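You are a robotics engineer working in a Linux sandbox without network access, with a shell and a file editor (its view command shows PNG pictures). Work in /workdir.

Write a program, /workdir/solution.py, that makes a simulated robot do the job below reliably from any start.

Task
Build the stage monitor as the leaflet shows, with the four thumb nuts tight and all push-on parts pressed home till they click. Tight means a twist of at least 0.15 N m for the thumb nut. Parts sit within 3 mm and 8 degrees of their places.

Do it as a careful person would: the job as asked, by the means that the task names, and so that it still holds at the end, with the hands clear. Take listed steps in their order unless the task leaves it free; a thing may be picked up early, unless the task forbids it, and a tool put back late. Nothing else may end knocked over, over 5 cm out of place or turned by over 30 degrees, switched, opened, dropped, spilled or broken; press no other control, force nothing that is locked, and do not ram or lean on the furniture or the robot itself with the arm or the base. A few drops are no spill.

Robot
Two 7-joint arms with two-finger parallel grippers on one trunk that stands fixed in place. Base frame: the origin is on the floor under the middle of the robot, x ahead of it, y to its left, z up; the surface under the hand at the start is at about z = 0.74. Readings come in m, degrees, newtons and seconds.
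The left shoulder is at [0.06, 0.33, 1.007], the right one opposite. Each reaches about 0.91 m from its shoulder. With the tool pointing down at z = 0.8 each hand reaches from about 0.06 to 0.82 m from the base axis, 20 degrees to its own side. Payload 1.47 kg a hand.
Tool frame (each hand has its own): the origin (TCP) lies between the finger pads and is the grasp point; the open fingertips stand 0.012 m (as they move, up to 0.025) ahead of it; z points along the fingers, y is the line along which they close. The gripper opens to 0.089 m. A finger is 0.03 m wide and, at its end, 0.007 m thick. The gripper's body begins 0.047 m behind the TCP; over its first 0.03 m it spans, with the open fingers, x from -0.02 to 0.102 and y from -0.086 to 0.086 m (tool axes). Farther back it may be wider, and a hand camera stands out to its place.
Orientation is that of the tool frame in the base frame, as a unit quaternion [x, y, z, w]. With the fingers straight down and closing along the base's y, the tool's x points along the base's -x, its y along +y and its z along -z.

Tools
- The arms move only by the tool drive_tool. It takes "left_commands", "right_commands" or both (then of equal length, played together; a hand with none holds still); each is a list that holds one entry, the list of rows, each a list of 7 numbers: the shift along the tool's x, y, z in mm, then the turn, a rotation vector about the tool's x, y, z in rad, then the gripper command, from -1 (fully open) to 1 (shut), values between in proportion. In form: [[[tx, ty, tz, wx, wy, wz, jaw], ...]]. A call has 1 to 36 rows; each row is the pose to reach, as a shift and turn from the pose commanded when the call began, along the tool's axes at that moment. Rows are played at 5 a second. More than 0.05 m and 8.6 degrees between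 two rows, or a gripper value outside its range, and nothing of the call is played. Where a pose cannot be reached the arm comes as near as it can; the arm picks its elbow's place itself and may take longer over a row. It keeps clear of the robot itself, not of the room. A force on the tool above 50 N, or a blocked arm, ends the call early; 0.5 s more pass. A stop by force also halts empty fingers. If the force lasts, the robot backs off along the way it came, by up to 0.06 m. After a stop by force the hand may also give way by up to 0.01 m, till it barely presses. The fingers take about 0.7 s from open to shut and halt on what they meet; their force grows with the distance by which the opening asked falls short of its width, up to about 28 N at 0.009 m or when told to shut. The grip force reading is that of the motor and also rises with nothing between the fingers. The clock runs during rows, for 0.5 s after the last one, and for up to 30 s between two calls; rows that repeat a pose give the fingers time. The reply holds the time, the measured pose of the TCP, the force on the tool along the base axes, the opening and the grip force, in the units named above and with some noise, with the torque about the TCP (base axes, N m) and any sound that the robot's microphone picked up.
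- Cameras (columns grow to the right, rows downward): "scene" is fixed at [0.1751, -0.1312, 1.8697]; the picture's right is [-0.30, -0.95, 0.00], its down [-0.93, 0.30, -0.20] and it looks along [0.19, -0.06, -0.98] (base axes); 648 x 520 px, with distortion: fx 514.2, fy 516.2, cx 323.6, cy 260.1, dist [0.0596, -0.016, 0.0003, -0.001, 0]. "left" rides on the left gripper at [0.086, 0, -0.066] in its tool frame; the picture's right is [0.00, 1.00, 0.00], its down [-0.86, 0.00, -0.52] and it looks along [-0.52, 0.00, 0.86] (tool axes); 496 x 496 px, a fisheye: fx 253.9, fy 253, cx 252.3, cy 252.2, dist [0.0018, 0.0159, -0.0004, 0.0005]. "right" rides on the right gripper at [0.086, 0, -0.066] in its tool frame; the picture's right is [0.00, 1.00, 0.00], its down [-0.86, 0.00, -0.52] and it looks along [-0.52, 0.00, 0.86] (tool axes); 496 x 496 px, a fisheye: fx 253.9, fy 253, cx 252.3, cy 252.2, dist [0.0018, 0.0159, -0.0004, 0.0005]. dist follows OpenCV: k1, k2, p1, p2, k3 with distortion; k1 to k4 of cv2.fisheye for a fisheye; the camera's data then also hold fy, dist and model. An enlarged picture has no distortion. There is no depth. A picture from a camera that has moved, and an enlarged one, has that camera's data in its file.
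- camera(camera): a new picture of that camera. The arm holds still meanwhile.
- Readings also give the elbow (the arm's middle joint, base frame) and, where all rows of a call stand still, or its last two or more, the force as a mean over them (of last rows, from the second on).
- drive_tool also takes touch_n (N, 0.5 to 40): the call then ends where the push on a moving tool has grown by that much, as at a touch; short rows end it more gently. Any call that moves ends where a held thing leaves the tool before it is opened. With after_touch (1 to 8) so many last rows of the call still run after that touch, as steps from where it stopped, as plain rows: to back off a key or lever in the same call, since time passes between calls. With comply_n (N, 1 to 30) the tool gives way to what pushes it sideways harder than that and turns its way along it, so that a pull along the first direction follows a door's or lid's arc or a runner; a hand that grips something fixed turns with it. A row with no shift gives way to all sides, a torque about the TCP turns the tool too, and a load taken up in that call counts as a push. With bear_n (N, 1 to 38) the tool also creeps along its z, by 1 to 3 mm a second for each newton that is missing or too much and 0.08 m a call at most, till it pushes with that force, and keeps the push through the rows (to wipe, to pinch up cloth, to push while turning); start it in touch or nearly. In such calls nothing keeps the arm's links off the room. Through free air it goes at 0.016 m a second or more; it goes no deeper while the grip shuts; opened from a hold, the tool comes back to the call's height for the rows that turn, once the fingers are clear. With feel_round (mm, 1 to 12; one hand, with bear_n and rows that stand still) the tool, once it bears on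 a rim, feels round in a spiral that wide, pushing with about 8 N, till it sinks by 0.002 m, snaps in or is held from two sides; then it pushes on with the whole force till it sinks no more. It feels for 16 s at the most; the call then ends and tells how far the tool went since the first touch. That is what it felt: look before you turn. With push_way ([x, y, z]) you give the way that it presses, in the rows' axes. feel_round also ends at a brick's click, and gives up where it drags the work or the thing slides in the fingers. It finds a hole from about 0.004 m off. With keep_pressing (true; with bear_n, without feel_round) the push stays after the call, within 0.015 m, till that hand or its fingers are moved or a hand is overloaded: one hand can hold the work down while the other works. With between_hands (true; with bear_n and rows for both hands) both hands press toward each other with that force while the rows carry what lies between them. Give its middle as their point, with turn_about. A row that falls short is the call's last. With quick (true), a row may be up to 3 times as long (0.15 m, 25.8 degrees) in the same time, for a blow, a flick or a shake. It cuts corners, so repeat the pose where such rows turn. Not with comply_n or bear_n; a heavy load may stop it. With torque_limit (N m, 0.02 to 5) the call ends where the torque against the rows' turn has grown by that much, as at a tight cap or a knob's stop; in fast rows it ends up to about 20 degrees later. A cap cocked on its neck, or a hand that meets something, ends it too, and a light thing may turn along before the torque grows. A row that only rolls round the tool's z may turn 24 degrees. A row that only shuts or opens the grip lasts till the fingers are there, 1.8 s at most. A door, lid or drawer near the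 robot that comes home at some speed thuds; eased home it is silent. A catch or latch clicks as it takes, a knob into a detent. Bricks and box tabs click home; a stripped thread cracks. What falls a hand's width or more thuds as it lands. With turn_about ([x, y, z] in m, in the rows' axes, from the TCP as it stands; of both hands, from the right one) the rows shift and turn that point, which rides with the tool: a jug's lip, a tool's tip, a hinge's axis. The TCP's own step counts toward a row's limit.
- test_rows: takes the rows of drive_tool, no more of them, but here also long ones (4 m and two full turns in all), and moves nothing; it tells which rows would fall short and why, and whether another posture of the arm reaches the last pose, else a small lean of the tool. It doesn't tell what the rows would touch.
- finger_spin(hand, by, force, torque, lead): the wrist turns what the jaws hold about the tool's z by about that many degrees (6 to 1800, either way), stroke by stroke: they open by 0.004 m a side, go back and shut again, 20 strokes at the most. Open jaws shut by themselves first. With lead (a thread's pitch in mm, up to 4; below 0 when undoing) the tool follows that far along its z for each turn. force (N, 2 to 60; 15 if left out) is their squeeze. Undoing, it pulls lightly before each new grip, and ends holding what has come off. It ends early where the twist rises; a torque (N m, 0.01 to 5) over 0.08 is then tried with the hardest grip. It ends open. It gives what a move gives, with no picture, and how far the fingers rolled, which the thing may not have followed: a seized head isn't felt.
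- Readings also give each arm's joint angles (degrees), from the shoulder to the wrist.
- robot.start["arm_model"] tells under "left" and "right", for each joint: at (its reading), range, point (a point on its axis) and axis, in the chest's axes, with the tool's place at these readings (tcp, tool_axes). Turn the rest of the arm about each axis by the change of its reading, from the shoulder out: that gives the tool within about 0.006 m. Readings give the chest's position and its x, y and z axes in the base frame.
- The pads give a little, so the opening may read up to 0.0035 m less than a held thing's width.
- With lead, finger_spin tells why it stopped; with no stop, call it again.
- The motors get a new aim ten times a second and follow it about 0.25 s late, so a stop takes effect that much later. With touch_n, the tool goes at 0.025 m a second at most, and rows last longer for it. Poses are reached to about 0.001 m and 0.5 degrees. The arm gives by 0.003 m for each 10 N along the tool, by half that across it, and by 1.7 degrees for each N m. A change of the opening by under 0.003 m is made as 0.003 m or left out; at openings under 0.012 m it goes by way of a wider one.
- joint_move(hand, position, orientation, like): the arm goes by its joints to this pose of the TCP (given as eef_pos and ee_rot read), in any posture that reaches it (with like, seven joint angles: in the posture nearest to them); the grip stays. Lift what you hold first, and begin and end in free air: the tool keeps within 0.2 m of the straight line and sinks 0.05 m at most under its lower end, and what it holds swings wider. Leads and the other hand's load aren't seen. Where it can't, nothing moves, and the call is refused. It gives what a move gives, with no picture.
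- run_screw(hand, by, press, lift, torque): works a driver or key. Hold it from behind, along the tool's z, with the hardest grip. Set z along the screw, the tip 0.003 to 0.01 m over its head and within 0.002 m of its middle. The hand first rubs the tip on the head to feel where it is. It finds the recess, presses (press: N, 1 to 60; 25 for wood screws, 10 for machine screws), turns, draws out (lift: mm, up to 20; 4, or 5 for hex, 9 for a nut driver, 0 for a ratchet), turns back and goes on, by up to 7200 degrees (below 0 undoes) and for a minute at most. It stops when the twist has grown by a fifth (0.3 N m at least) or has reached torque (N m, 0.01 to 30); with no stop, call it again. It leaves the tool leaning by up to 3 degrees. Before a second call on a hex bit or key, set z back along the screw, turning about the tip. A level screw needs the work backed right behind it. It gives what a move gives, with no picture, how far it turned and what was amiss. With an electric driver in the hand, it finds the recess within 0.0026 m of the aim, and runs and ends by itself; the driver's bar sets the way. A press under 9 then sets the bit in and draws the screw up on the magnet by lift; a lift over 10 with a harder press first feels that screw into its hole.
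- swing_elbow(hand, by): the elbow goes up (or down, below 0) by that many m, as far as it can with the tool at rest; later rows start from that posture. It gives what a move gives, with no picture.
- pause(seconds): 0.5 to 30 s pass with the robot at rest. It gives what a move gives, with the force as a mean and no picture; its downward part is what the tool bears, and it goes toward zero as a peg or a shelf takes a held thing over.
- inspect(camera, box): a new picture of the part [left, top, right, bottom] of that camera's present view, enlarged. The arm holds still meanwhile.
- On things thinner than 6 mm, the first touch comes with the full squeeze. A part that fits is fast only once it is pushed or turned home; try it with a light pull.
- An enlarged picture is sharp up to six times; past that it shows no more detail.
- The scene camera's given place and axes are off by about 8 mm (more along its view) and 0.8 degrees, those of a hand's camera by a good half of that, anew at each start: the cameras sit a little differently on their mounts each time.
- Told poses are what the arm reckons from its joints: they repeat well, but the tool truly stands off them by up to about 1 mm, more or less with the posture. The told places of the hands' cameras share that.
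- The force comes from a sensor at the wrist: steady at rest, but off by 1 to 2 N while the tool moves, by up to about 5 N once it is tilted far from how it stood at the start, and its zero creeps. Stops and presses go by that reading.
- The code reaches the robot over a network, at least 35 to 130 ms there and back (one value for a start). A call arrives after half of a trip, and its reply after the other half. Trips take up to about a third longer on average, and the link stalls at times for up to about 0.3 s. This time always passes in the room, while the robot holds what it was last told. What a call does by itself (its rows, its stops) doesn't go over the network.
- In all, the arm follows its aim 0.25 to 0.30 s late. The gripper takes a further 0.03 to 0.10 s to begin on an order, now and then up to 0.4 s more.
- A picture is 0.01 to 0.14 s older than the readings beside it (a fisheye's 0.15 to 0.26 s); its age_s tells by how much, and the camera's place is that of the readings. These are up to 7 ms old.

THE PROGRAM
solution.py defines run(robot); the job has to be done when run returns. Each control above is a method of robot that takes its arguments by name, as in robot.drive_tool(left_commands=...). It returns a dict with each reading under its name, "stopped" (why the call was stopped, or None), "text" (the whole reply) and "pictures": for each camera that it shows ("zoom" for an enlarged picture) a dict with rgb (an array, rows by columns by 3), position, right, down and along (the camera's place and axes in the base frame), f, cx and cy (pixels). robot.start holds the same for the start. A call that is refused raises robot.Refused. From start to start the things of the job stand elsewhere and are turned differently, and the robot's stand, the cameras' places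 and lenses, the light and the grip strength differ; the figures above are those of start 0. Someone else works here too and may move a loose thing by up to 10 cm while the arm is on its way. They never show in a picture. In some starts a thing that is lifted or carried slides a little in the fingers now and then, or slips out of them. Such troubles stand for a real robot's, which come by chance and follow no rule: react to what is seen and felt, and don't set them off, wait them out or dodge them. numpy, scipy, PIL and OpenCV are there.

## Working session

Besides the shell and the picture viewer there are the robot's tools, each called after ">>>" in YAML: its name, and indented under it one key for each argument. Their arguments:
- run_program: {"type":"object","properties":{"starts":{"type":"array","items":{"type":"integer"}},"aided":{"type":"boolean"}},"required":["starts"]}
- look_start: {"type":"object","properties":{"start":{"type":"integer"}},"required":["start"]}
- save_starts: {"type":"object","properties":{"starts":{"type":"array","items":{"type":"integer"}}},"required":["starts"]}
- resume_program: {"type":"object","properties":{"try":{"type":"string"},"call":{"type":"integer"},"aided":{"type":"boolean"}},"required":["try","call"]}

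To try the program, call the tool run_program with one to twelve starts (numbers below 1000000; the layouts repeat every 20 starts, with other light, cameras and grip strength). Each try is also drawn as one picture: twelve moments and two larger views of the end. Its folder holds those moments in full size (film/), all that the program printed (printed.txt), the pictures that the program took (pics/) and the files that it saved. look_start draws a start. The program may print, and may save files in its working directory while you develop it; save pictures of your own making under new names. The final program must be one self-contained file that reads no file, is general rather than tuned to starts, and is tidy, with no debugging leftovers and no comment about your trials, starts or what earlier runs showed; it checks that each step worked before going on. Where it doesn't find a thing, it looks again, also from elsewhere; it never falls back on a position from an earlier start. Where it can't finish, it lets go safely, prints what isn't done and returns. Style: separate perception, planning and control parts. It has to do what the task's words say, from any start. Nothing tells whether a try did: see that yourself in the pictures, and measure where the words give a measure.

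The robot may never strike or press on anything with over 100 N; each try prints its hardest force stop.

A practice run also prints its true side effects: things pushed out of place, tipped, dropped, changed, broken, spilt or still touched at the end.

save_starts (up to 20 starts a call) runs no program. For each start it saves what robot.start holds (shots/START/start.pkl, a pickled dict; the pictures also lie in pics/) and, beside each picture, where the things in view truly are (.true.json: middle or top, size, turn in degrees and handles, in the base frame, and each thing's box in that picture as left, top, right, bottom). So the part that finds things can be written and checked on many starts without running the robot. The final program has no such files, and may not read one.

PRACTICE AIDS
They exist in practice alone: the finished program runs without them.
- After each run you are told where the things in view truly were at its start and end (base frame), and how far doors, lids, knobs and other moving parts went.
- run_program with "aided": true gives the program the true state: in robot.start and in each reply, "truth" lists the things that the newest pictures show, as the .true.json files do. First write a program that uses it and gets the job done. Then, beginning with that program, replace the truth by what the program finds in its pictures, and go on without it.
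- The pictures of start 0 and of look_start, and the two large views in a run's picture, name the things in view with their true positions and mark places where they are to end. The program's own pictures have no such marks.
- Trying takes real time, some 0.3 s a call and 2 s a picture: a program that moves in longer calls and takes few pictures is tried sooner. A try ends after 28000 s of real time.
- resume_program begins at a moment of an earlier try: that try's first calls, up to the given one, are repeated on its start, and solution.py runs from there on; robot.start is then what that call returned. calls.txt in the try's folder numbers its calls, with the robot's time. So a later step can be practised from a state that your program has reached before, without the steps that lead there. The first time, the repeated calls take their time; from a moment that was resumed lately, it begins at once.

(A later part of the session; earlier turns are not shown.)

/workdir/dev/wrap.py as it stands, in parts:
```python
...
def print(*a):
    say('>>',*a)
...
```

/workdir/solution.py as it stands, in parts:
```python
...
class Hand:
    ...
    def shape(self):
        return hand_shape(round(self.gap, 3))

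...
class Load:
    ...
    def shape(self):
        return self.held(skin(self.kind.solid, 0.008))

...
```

View /tmp/a.png

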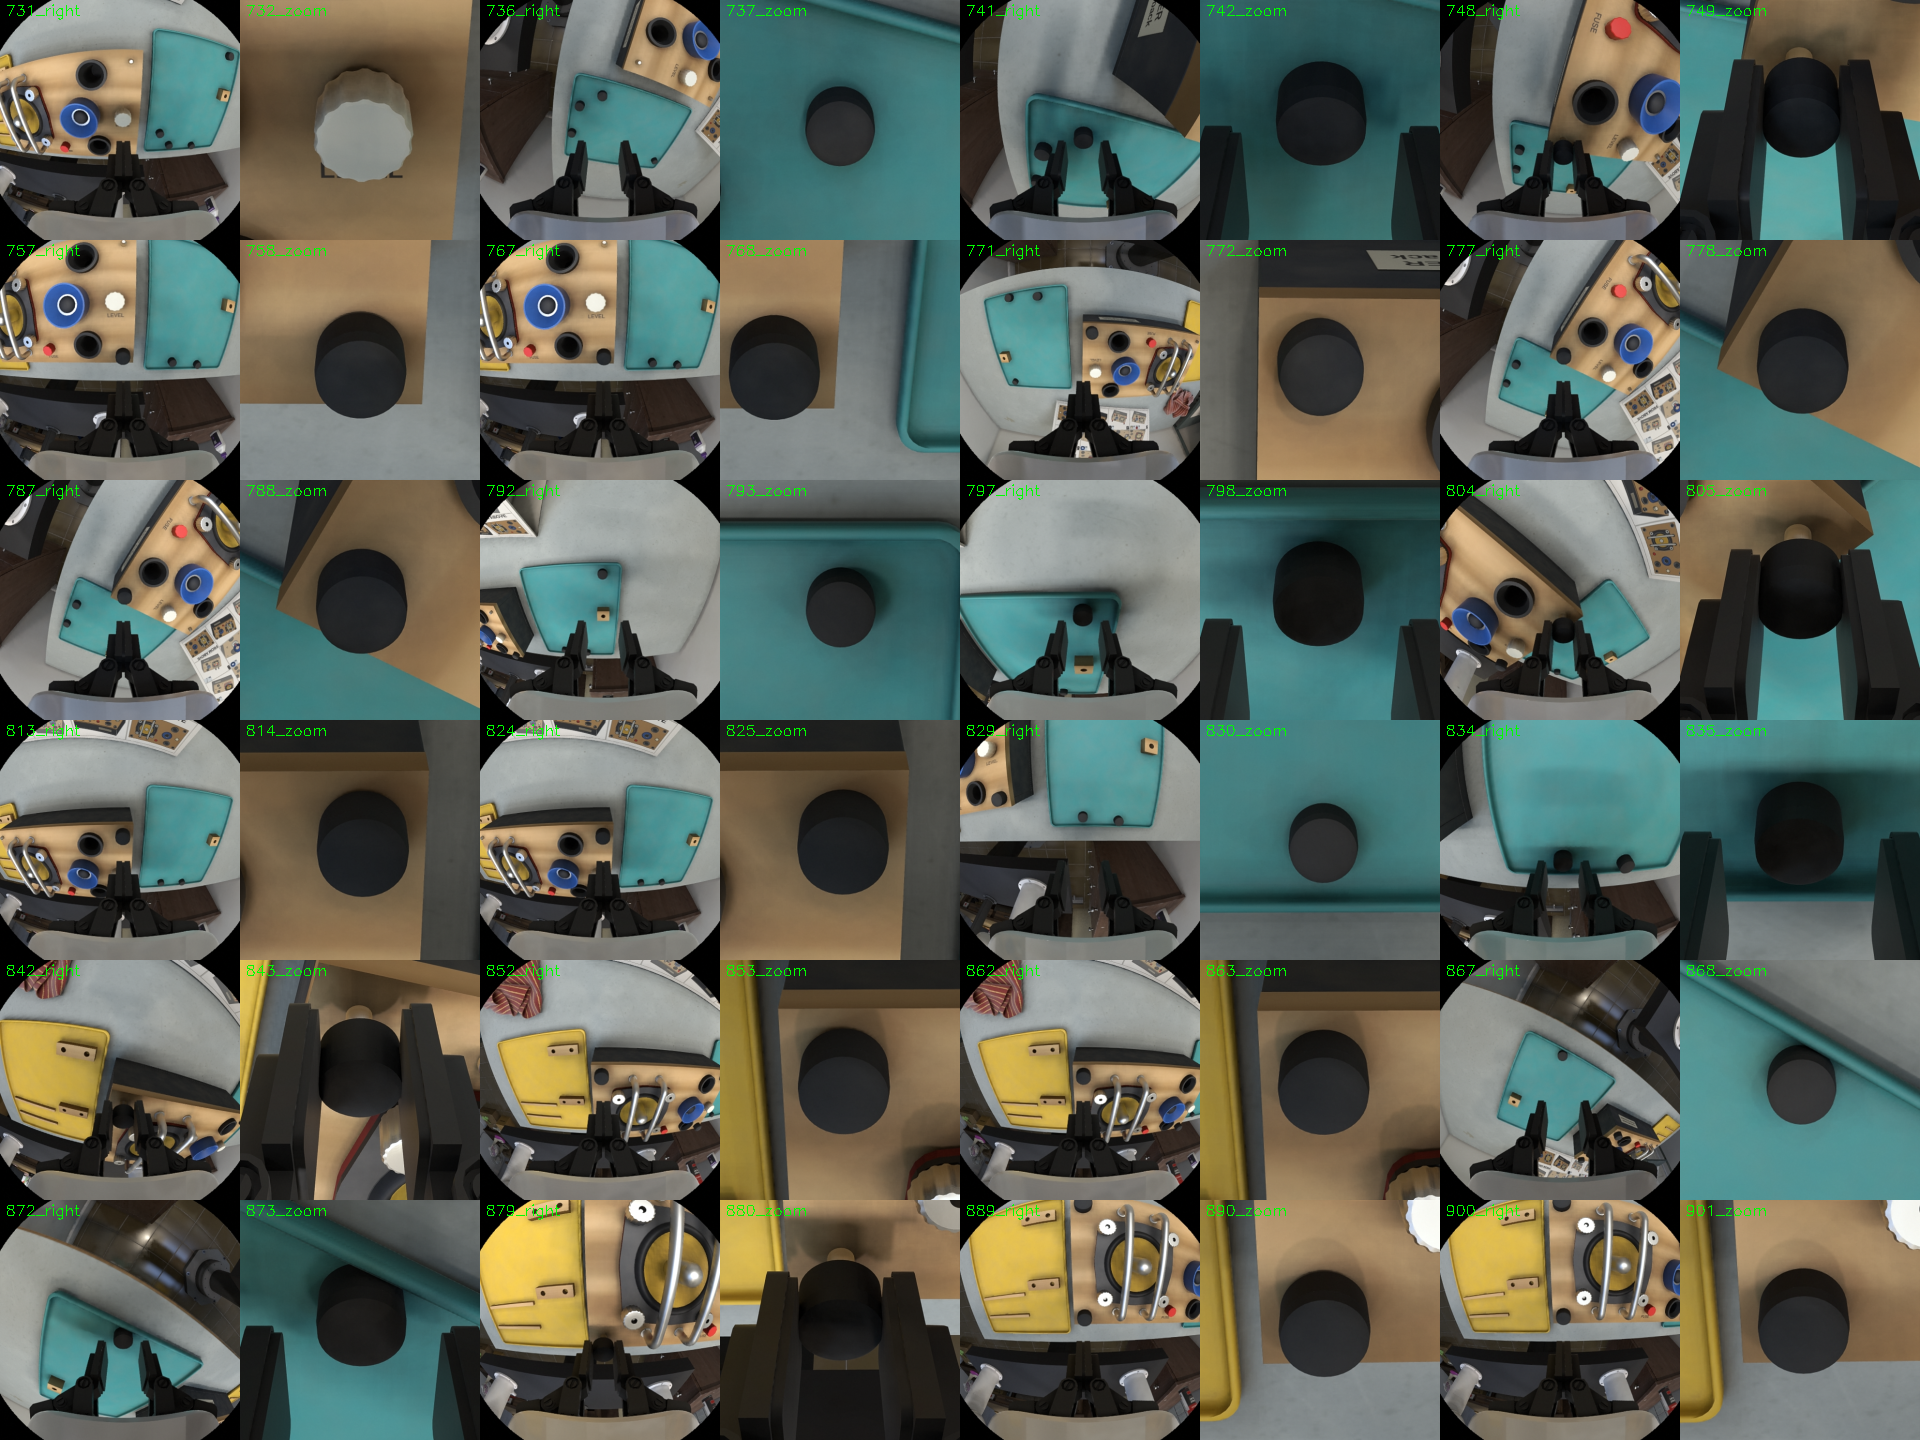

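```bash
cd /workdir && md5sum solution.py && wc -l solution.py && python3 -m py_compile solution.py && grep -nE "open\(|pickle|json|imread|imwrite|np\.load|truth|TODO|debug" solution.py | head; ls; ls -d */ | head -30; ls -d tries/*033* runs/*033* 2>/dev/null | head -20; cat dev/ends.py 2>/dev/null | head -40
```

```text
e7ad813d0bab642cb538bd02cdbc4acd  solution.py
2515 solution.py
__pycache__
dev
pics
runs
shots
solution.py
src
start0
__pycache__/
dev/
pics/
runs/
shots/
src/
start0/
runs/033_start173
runs/033_start174
runs/033_start175
runs/033_start176
runs/033_start177
runs/033_start178
runs/033_start179
runs/033_start180
runs/033_start181
runs/033_start182
runs/033_start183
runs/033_start184
import sys,glob,os,cv2,numpy as np
ims=[]
for d in sorted(glob.glob('/workdir/runs/%s_start*'%sys.argv[1])):
    fs=sorted((f for f in glob.glob(d+'/pics/*.png') if 'zoom' not in f and 'scene' not in f),key=lambda f:int(os.path.basename(f).split('_')[0]))
    im=cv2.resize(cv2.imread(fs[-1])[20:380,40:460],(480,411),interpolation=cv2.INTER_CUBIC);cv2.putText(im,d[-3:],(5,25),0,.9,(0,255,0),2);ims.append(im)
ims+=[ims[0]*0]*(-len(ims)%4)
cv2.imwrite('/tmp/ends_%s.png'%sys.argv[1],np.vstack([np.hstack(ims[i:i+4]) for i in range(0,len(ims),4)]))
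```

```bash
cd /workdir && ls runs/033_start173 runs/033_start173/film; ls runs/033_start173/pics | tail -30; tail -25 runs/033_start173/printed.txt; grep -n "knob" src/*.py | head -30
```

```text
runs/033_start173:
calls.txt
film
film.png
pics
printed.txt
solution.py

runs/033_start173/film:
00_0s.png
01_47s.png
02_89s.png
03_131s.png
04_212s.png
05_300s.png
06_575s.png
07_857s.png
08_1253s.png
09_1464s.png
10_1713s.png
11_1913s.png
782_zoom.json
782_zoom.png
791_right.json
791_right.png
792_zoom.json
792_zoom.png
801_right.json
801_right.png
802_zoom.json
802_zoom.png
806_right.json
806_right.png
807_zoom.json
807_zoom.png
811_right.json
811_right.png
812_zoom.json
812_zoom.png
818_right.json
818_right.png
819_zoom.json
819_zoom.png
828_right.json
828_right.png
829_zoom.json
829_zoom.png
840_right.json
840_right.png
841_zoom.json
841_zoom.png
src/b_things.py:312:    "level knob",
```

```bash
cd /workdir && cat > /tmp/last.py <<'E'
import glob,cv2,numpy as np
ims=[]
for d in sorted(glob.glob('/workdir/runs/033_start*')):
    f=sorted(glob.glob(d+'/film/*.png'))[-1]
    im=cv2.imread(f); print(f,im.shape)
    im=cv2.resize(im,(480,int(480*im.shape[0]/im.shape[1])),interpolation=cv2.INTER_AREA)
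    cv2.putText(im,d[-3:],(5,25),0,.9,(0,255,0),2);ims.append(im)
cv2.imwrite('/tmp/last_033.png',np.vstack([np.hstack(ims[i:i+4]) for i in range(0,12,4)]))
E
dev/py /tmp/last.py 2>&1 || python3 /tmp/last.py; for d in runs/033_start*; do echo "== $d: $(wc -l < $d/printed.txt) lines; not done: $(grep -ci 'not done' $d/printed.txt)"; cmp -s $d/solution.py solution.py && echo same file; done; sed -n 300,330p src/b_things.py; dev/py ends.py 033
```

```text
/workdir/runs/033_start173/film/11_1913s.png (400, 640, 3)
/workdir/runs/033_start174/film/11_2007s.png (400, 640, 3)
/workdir/runs/033_start175/film/11_2162s.png (400, 640, 3)
/workdir/runs/033_start176/film/11_1964s.png (400, 640, 3)
/workdir/runs/033_start177/film/11_1767s.png (400, 640, 3)
/workdir/runs/033_start178/film/11_1967s.png (400, 640, 3)
/workdir/runs/033_start179/film/11_1898s.png (400, 640, 3)
/workdir/runs/033_start180/film/11_2104s.png (400, 640, 3)
/workdir/runs/033_start181/film/11_1864s.png (400, 640, 3)
/workdir/runs/033_start182/film/11_2207s.png (400, 640, 3)
/workdir/runs/033_start183/film/11_1808s.png (400, 640, 3)
/workdir/runs/033_start184/film/11_1829s.png (400, 640, 3)
== runs/033_start173: 0 lines; not done: 0
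same file
== runs/033_start174: 2 lines; not done: 0
same file
== runs/033_start175: 2 lines; not done: 0
same file
== runs/033_start176: 2 lines; not done: 0
same file
== runs/033_start177: 0 lines; not done: 0
same file
== runs/033_start178: 1 lines; not done: 0
same file
== runs/033_start179: 1 lines; not done: 0
same file
== runs/033_start180: 1 lines; not done: 0
same file
== runs/033_start181: 0 lines; not done: 0
same file
== runs/033_start182: 3 lines; not done: 0
same file
== runs/033_start183: 0 lines; not done: 0
same file
== runs/033_start184: 1 lines; not done: 0
same file

PROPPED = [(0, 0), (25, 0), (155, 0), (180, 0)]  # how a bar may stand against a wall

FUSE_CAP, FUSE_STEM = drum((8.5, 18.2), (8.5, 32)), drum((3, 0), (5, 3), (5, 18.2))
FUSE = Kind(
    "fuse", [Patch(RED, [FUSE_CAP]), Patch(ANY, [FUSE_STEM], [drum((9.5, 17.2), (9.5, 32))])],
    [FUSE_CAP, FUSE_STEM], rests=[(0, 1), (88, 0)], tumbles=[(60, 0), (110, 0), (180, 0)],
    least_support=0.62, hold=(0, 0, 25), width=17 * MM, seats=[(-66, -14, -18)],
    entry=18 * MM, leeway=10 * MM, proud=6.5 * MM, press_gap=0)

KNOB_SOLID = [drum((11.5, 0), (11.5, 16.3))]
KNOB = Kind(
    "level knob",
    [Patch(PALE, [ring(11.4, 16.3)], side=1), Patch(ANY, KNOB_SOLID),
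     *(Patch(ANY, [ring(radius, 0)], side=-1) for radius in (11.4, 3.3))],
    KNOB_SOLID, mouth=(2.5, 4.5), shiny=True,
    hold=(0, 0, 10), width=23 * MM, depth=5 * MM, seats=[(0, -124, 2)],
    entry=10.5 * MM, leeway=4 * MM, proud=1.5 * MM, press_gap=0)

BUMPER_SOLID = [drum((11.1, 0), (11, 8.5), (10.7, 13.3), (4, 16))]
BUMPER = Kind(
    "bumper", [Patch(DARK, BUMPER_SOLID)], BUMPER_SOLID, count=4, mouth=(3.2, 5.8),
    least_support=0.62, hold=(0, 0, 8), width=22 * MM, seats=[(x, y, 0) for x, y in CORNER_PINS],
    entry=8.5 * MM, leeway=2.5 * MM, press_gap=0)

LEAFLET_ORDER = [TUBE, GASKET, WOOFER, NUT, TWEETER, HORN, BAR, FUSE, KNOB, BUMPER]
SEARCH_ORDER = [WOOFER, GASKET, BAR, HORN, TUBE, TWEETER, FUSE, NUT, KNOB, BUMPER]

FULL_GAP = 0.0889
LENS = np.array([0.086, 0, -0.066])  # in the tool's frame, as are the pieces below
HAND_BODY = [
```

View /tmp/last_033.png

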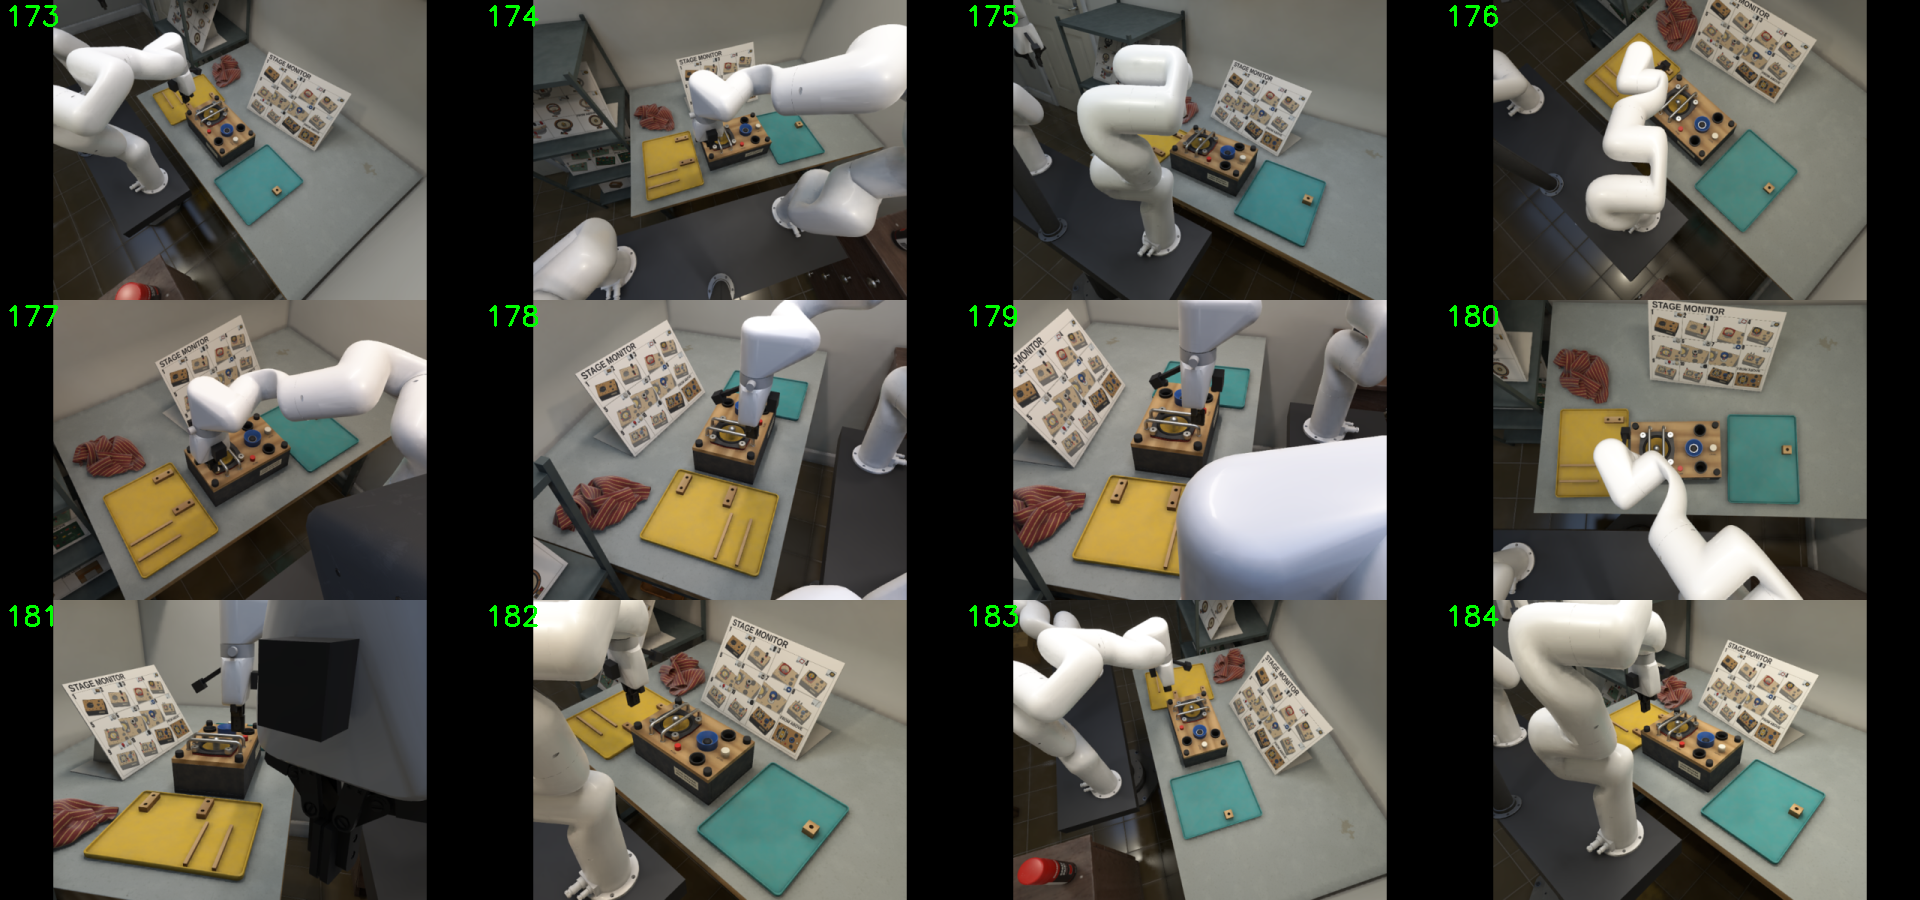

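```bash
cd /workdir && cat > /tmp/knob.py <<'E'
import glob,os,cv2,numpy as np
rows=[]
for s in (179,181):
    d='/workdir/runs/033_start%d'%s
    fs=sorted((f for f in glob.glob(d+'/pics/*.png') if 'zoom' not in f and 'scene' not in f),key=lambda f:int(os.path.basename(f).split('_')[0]))
    pick=fs[-20::2][:10]
    ims=[]
    for f in pick:
        im=cv2.resize(cv2.imread(f),(380,380));cv2.putText(im,'%d %s'%(s,os.path.basename(f)[:-4]),(5,22),0,.7,(0,255,0),2);ims.append(im)
    ims+=[ims[0]*0]*(10-len(ims))
    rows+=[np.hstack(ims[:5]),np.hstack(ims[5:])]
cv2.imwrite('/tmp/knob_033.png',np.vstack(rows))
E
dev/py /tmp/knob.py; cat runs/033_start*/printed.txt
```

```text
port tube: it is no longer where it was
thumb nut: it is no longer where it was
thumb nut: it is no longer where it was
guard bar: the left hand's move ended early: stopped in row 8 (left hand): the held thing left the tool; the commanded pose is now the measured one
port tube: it is no longer where it was
fuse: it is no longer where it was
bumper: it is not to be seen in its seat
tweeter: it is no longer where it was
fuse: it is no longer where it was
thumb nut: it is no longer where it was
horn: the right hand's move ended early: stopped in row 6 (right hand): the held thing left the tool; the commanded pose is now the measured one
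fuse: the right hand's move ended early: stopped in row 33 (right hand): the held thing left the tool; the commanded pose is now the measured one
bumper: it is no longer where it was
```

View /tmp/knob_033.png

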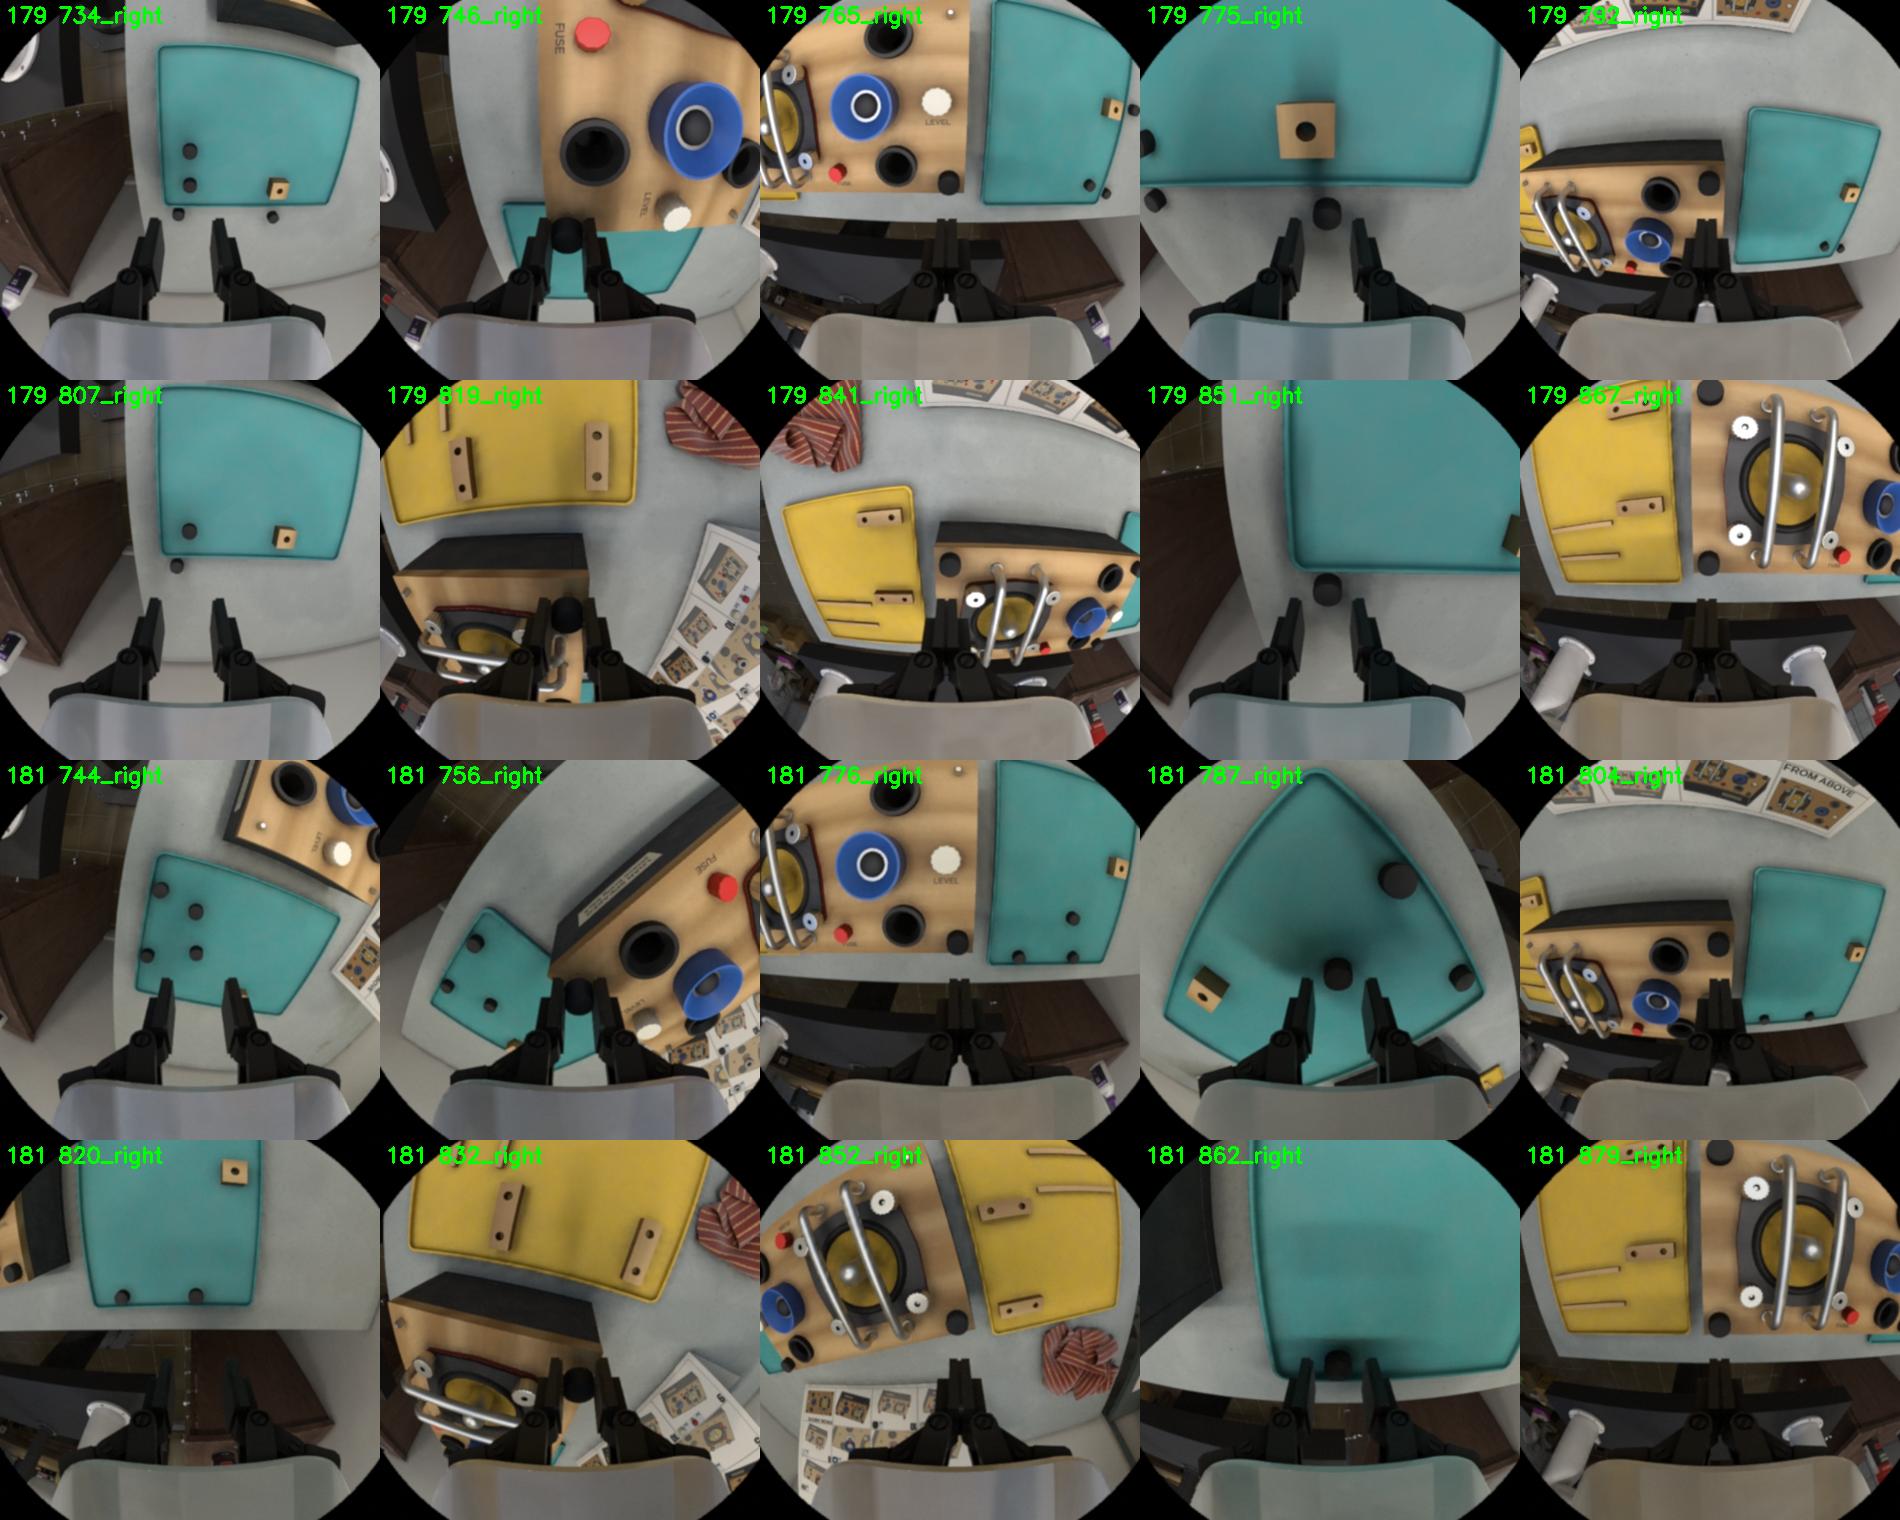

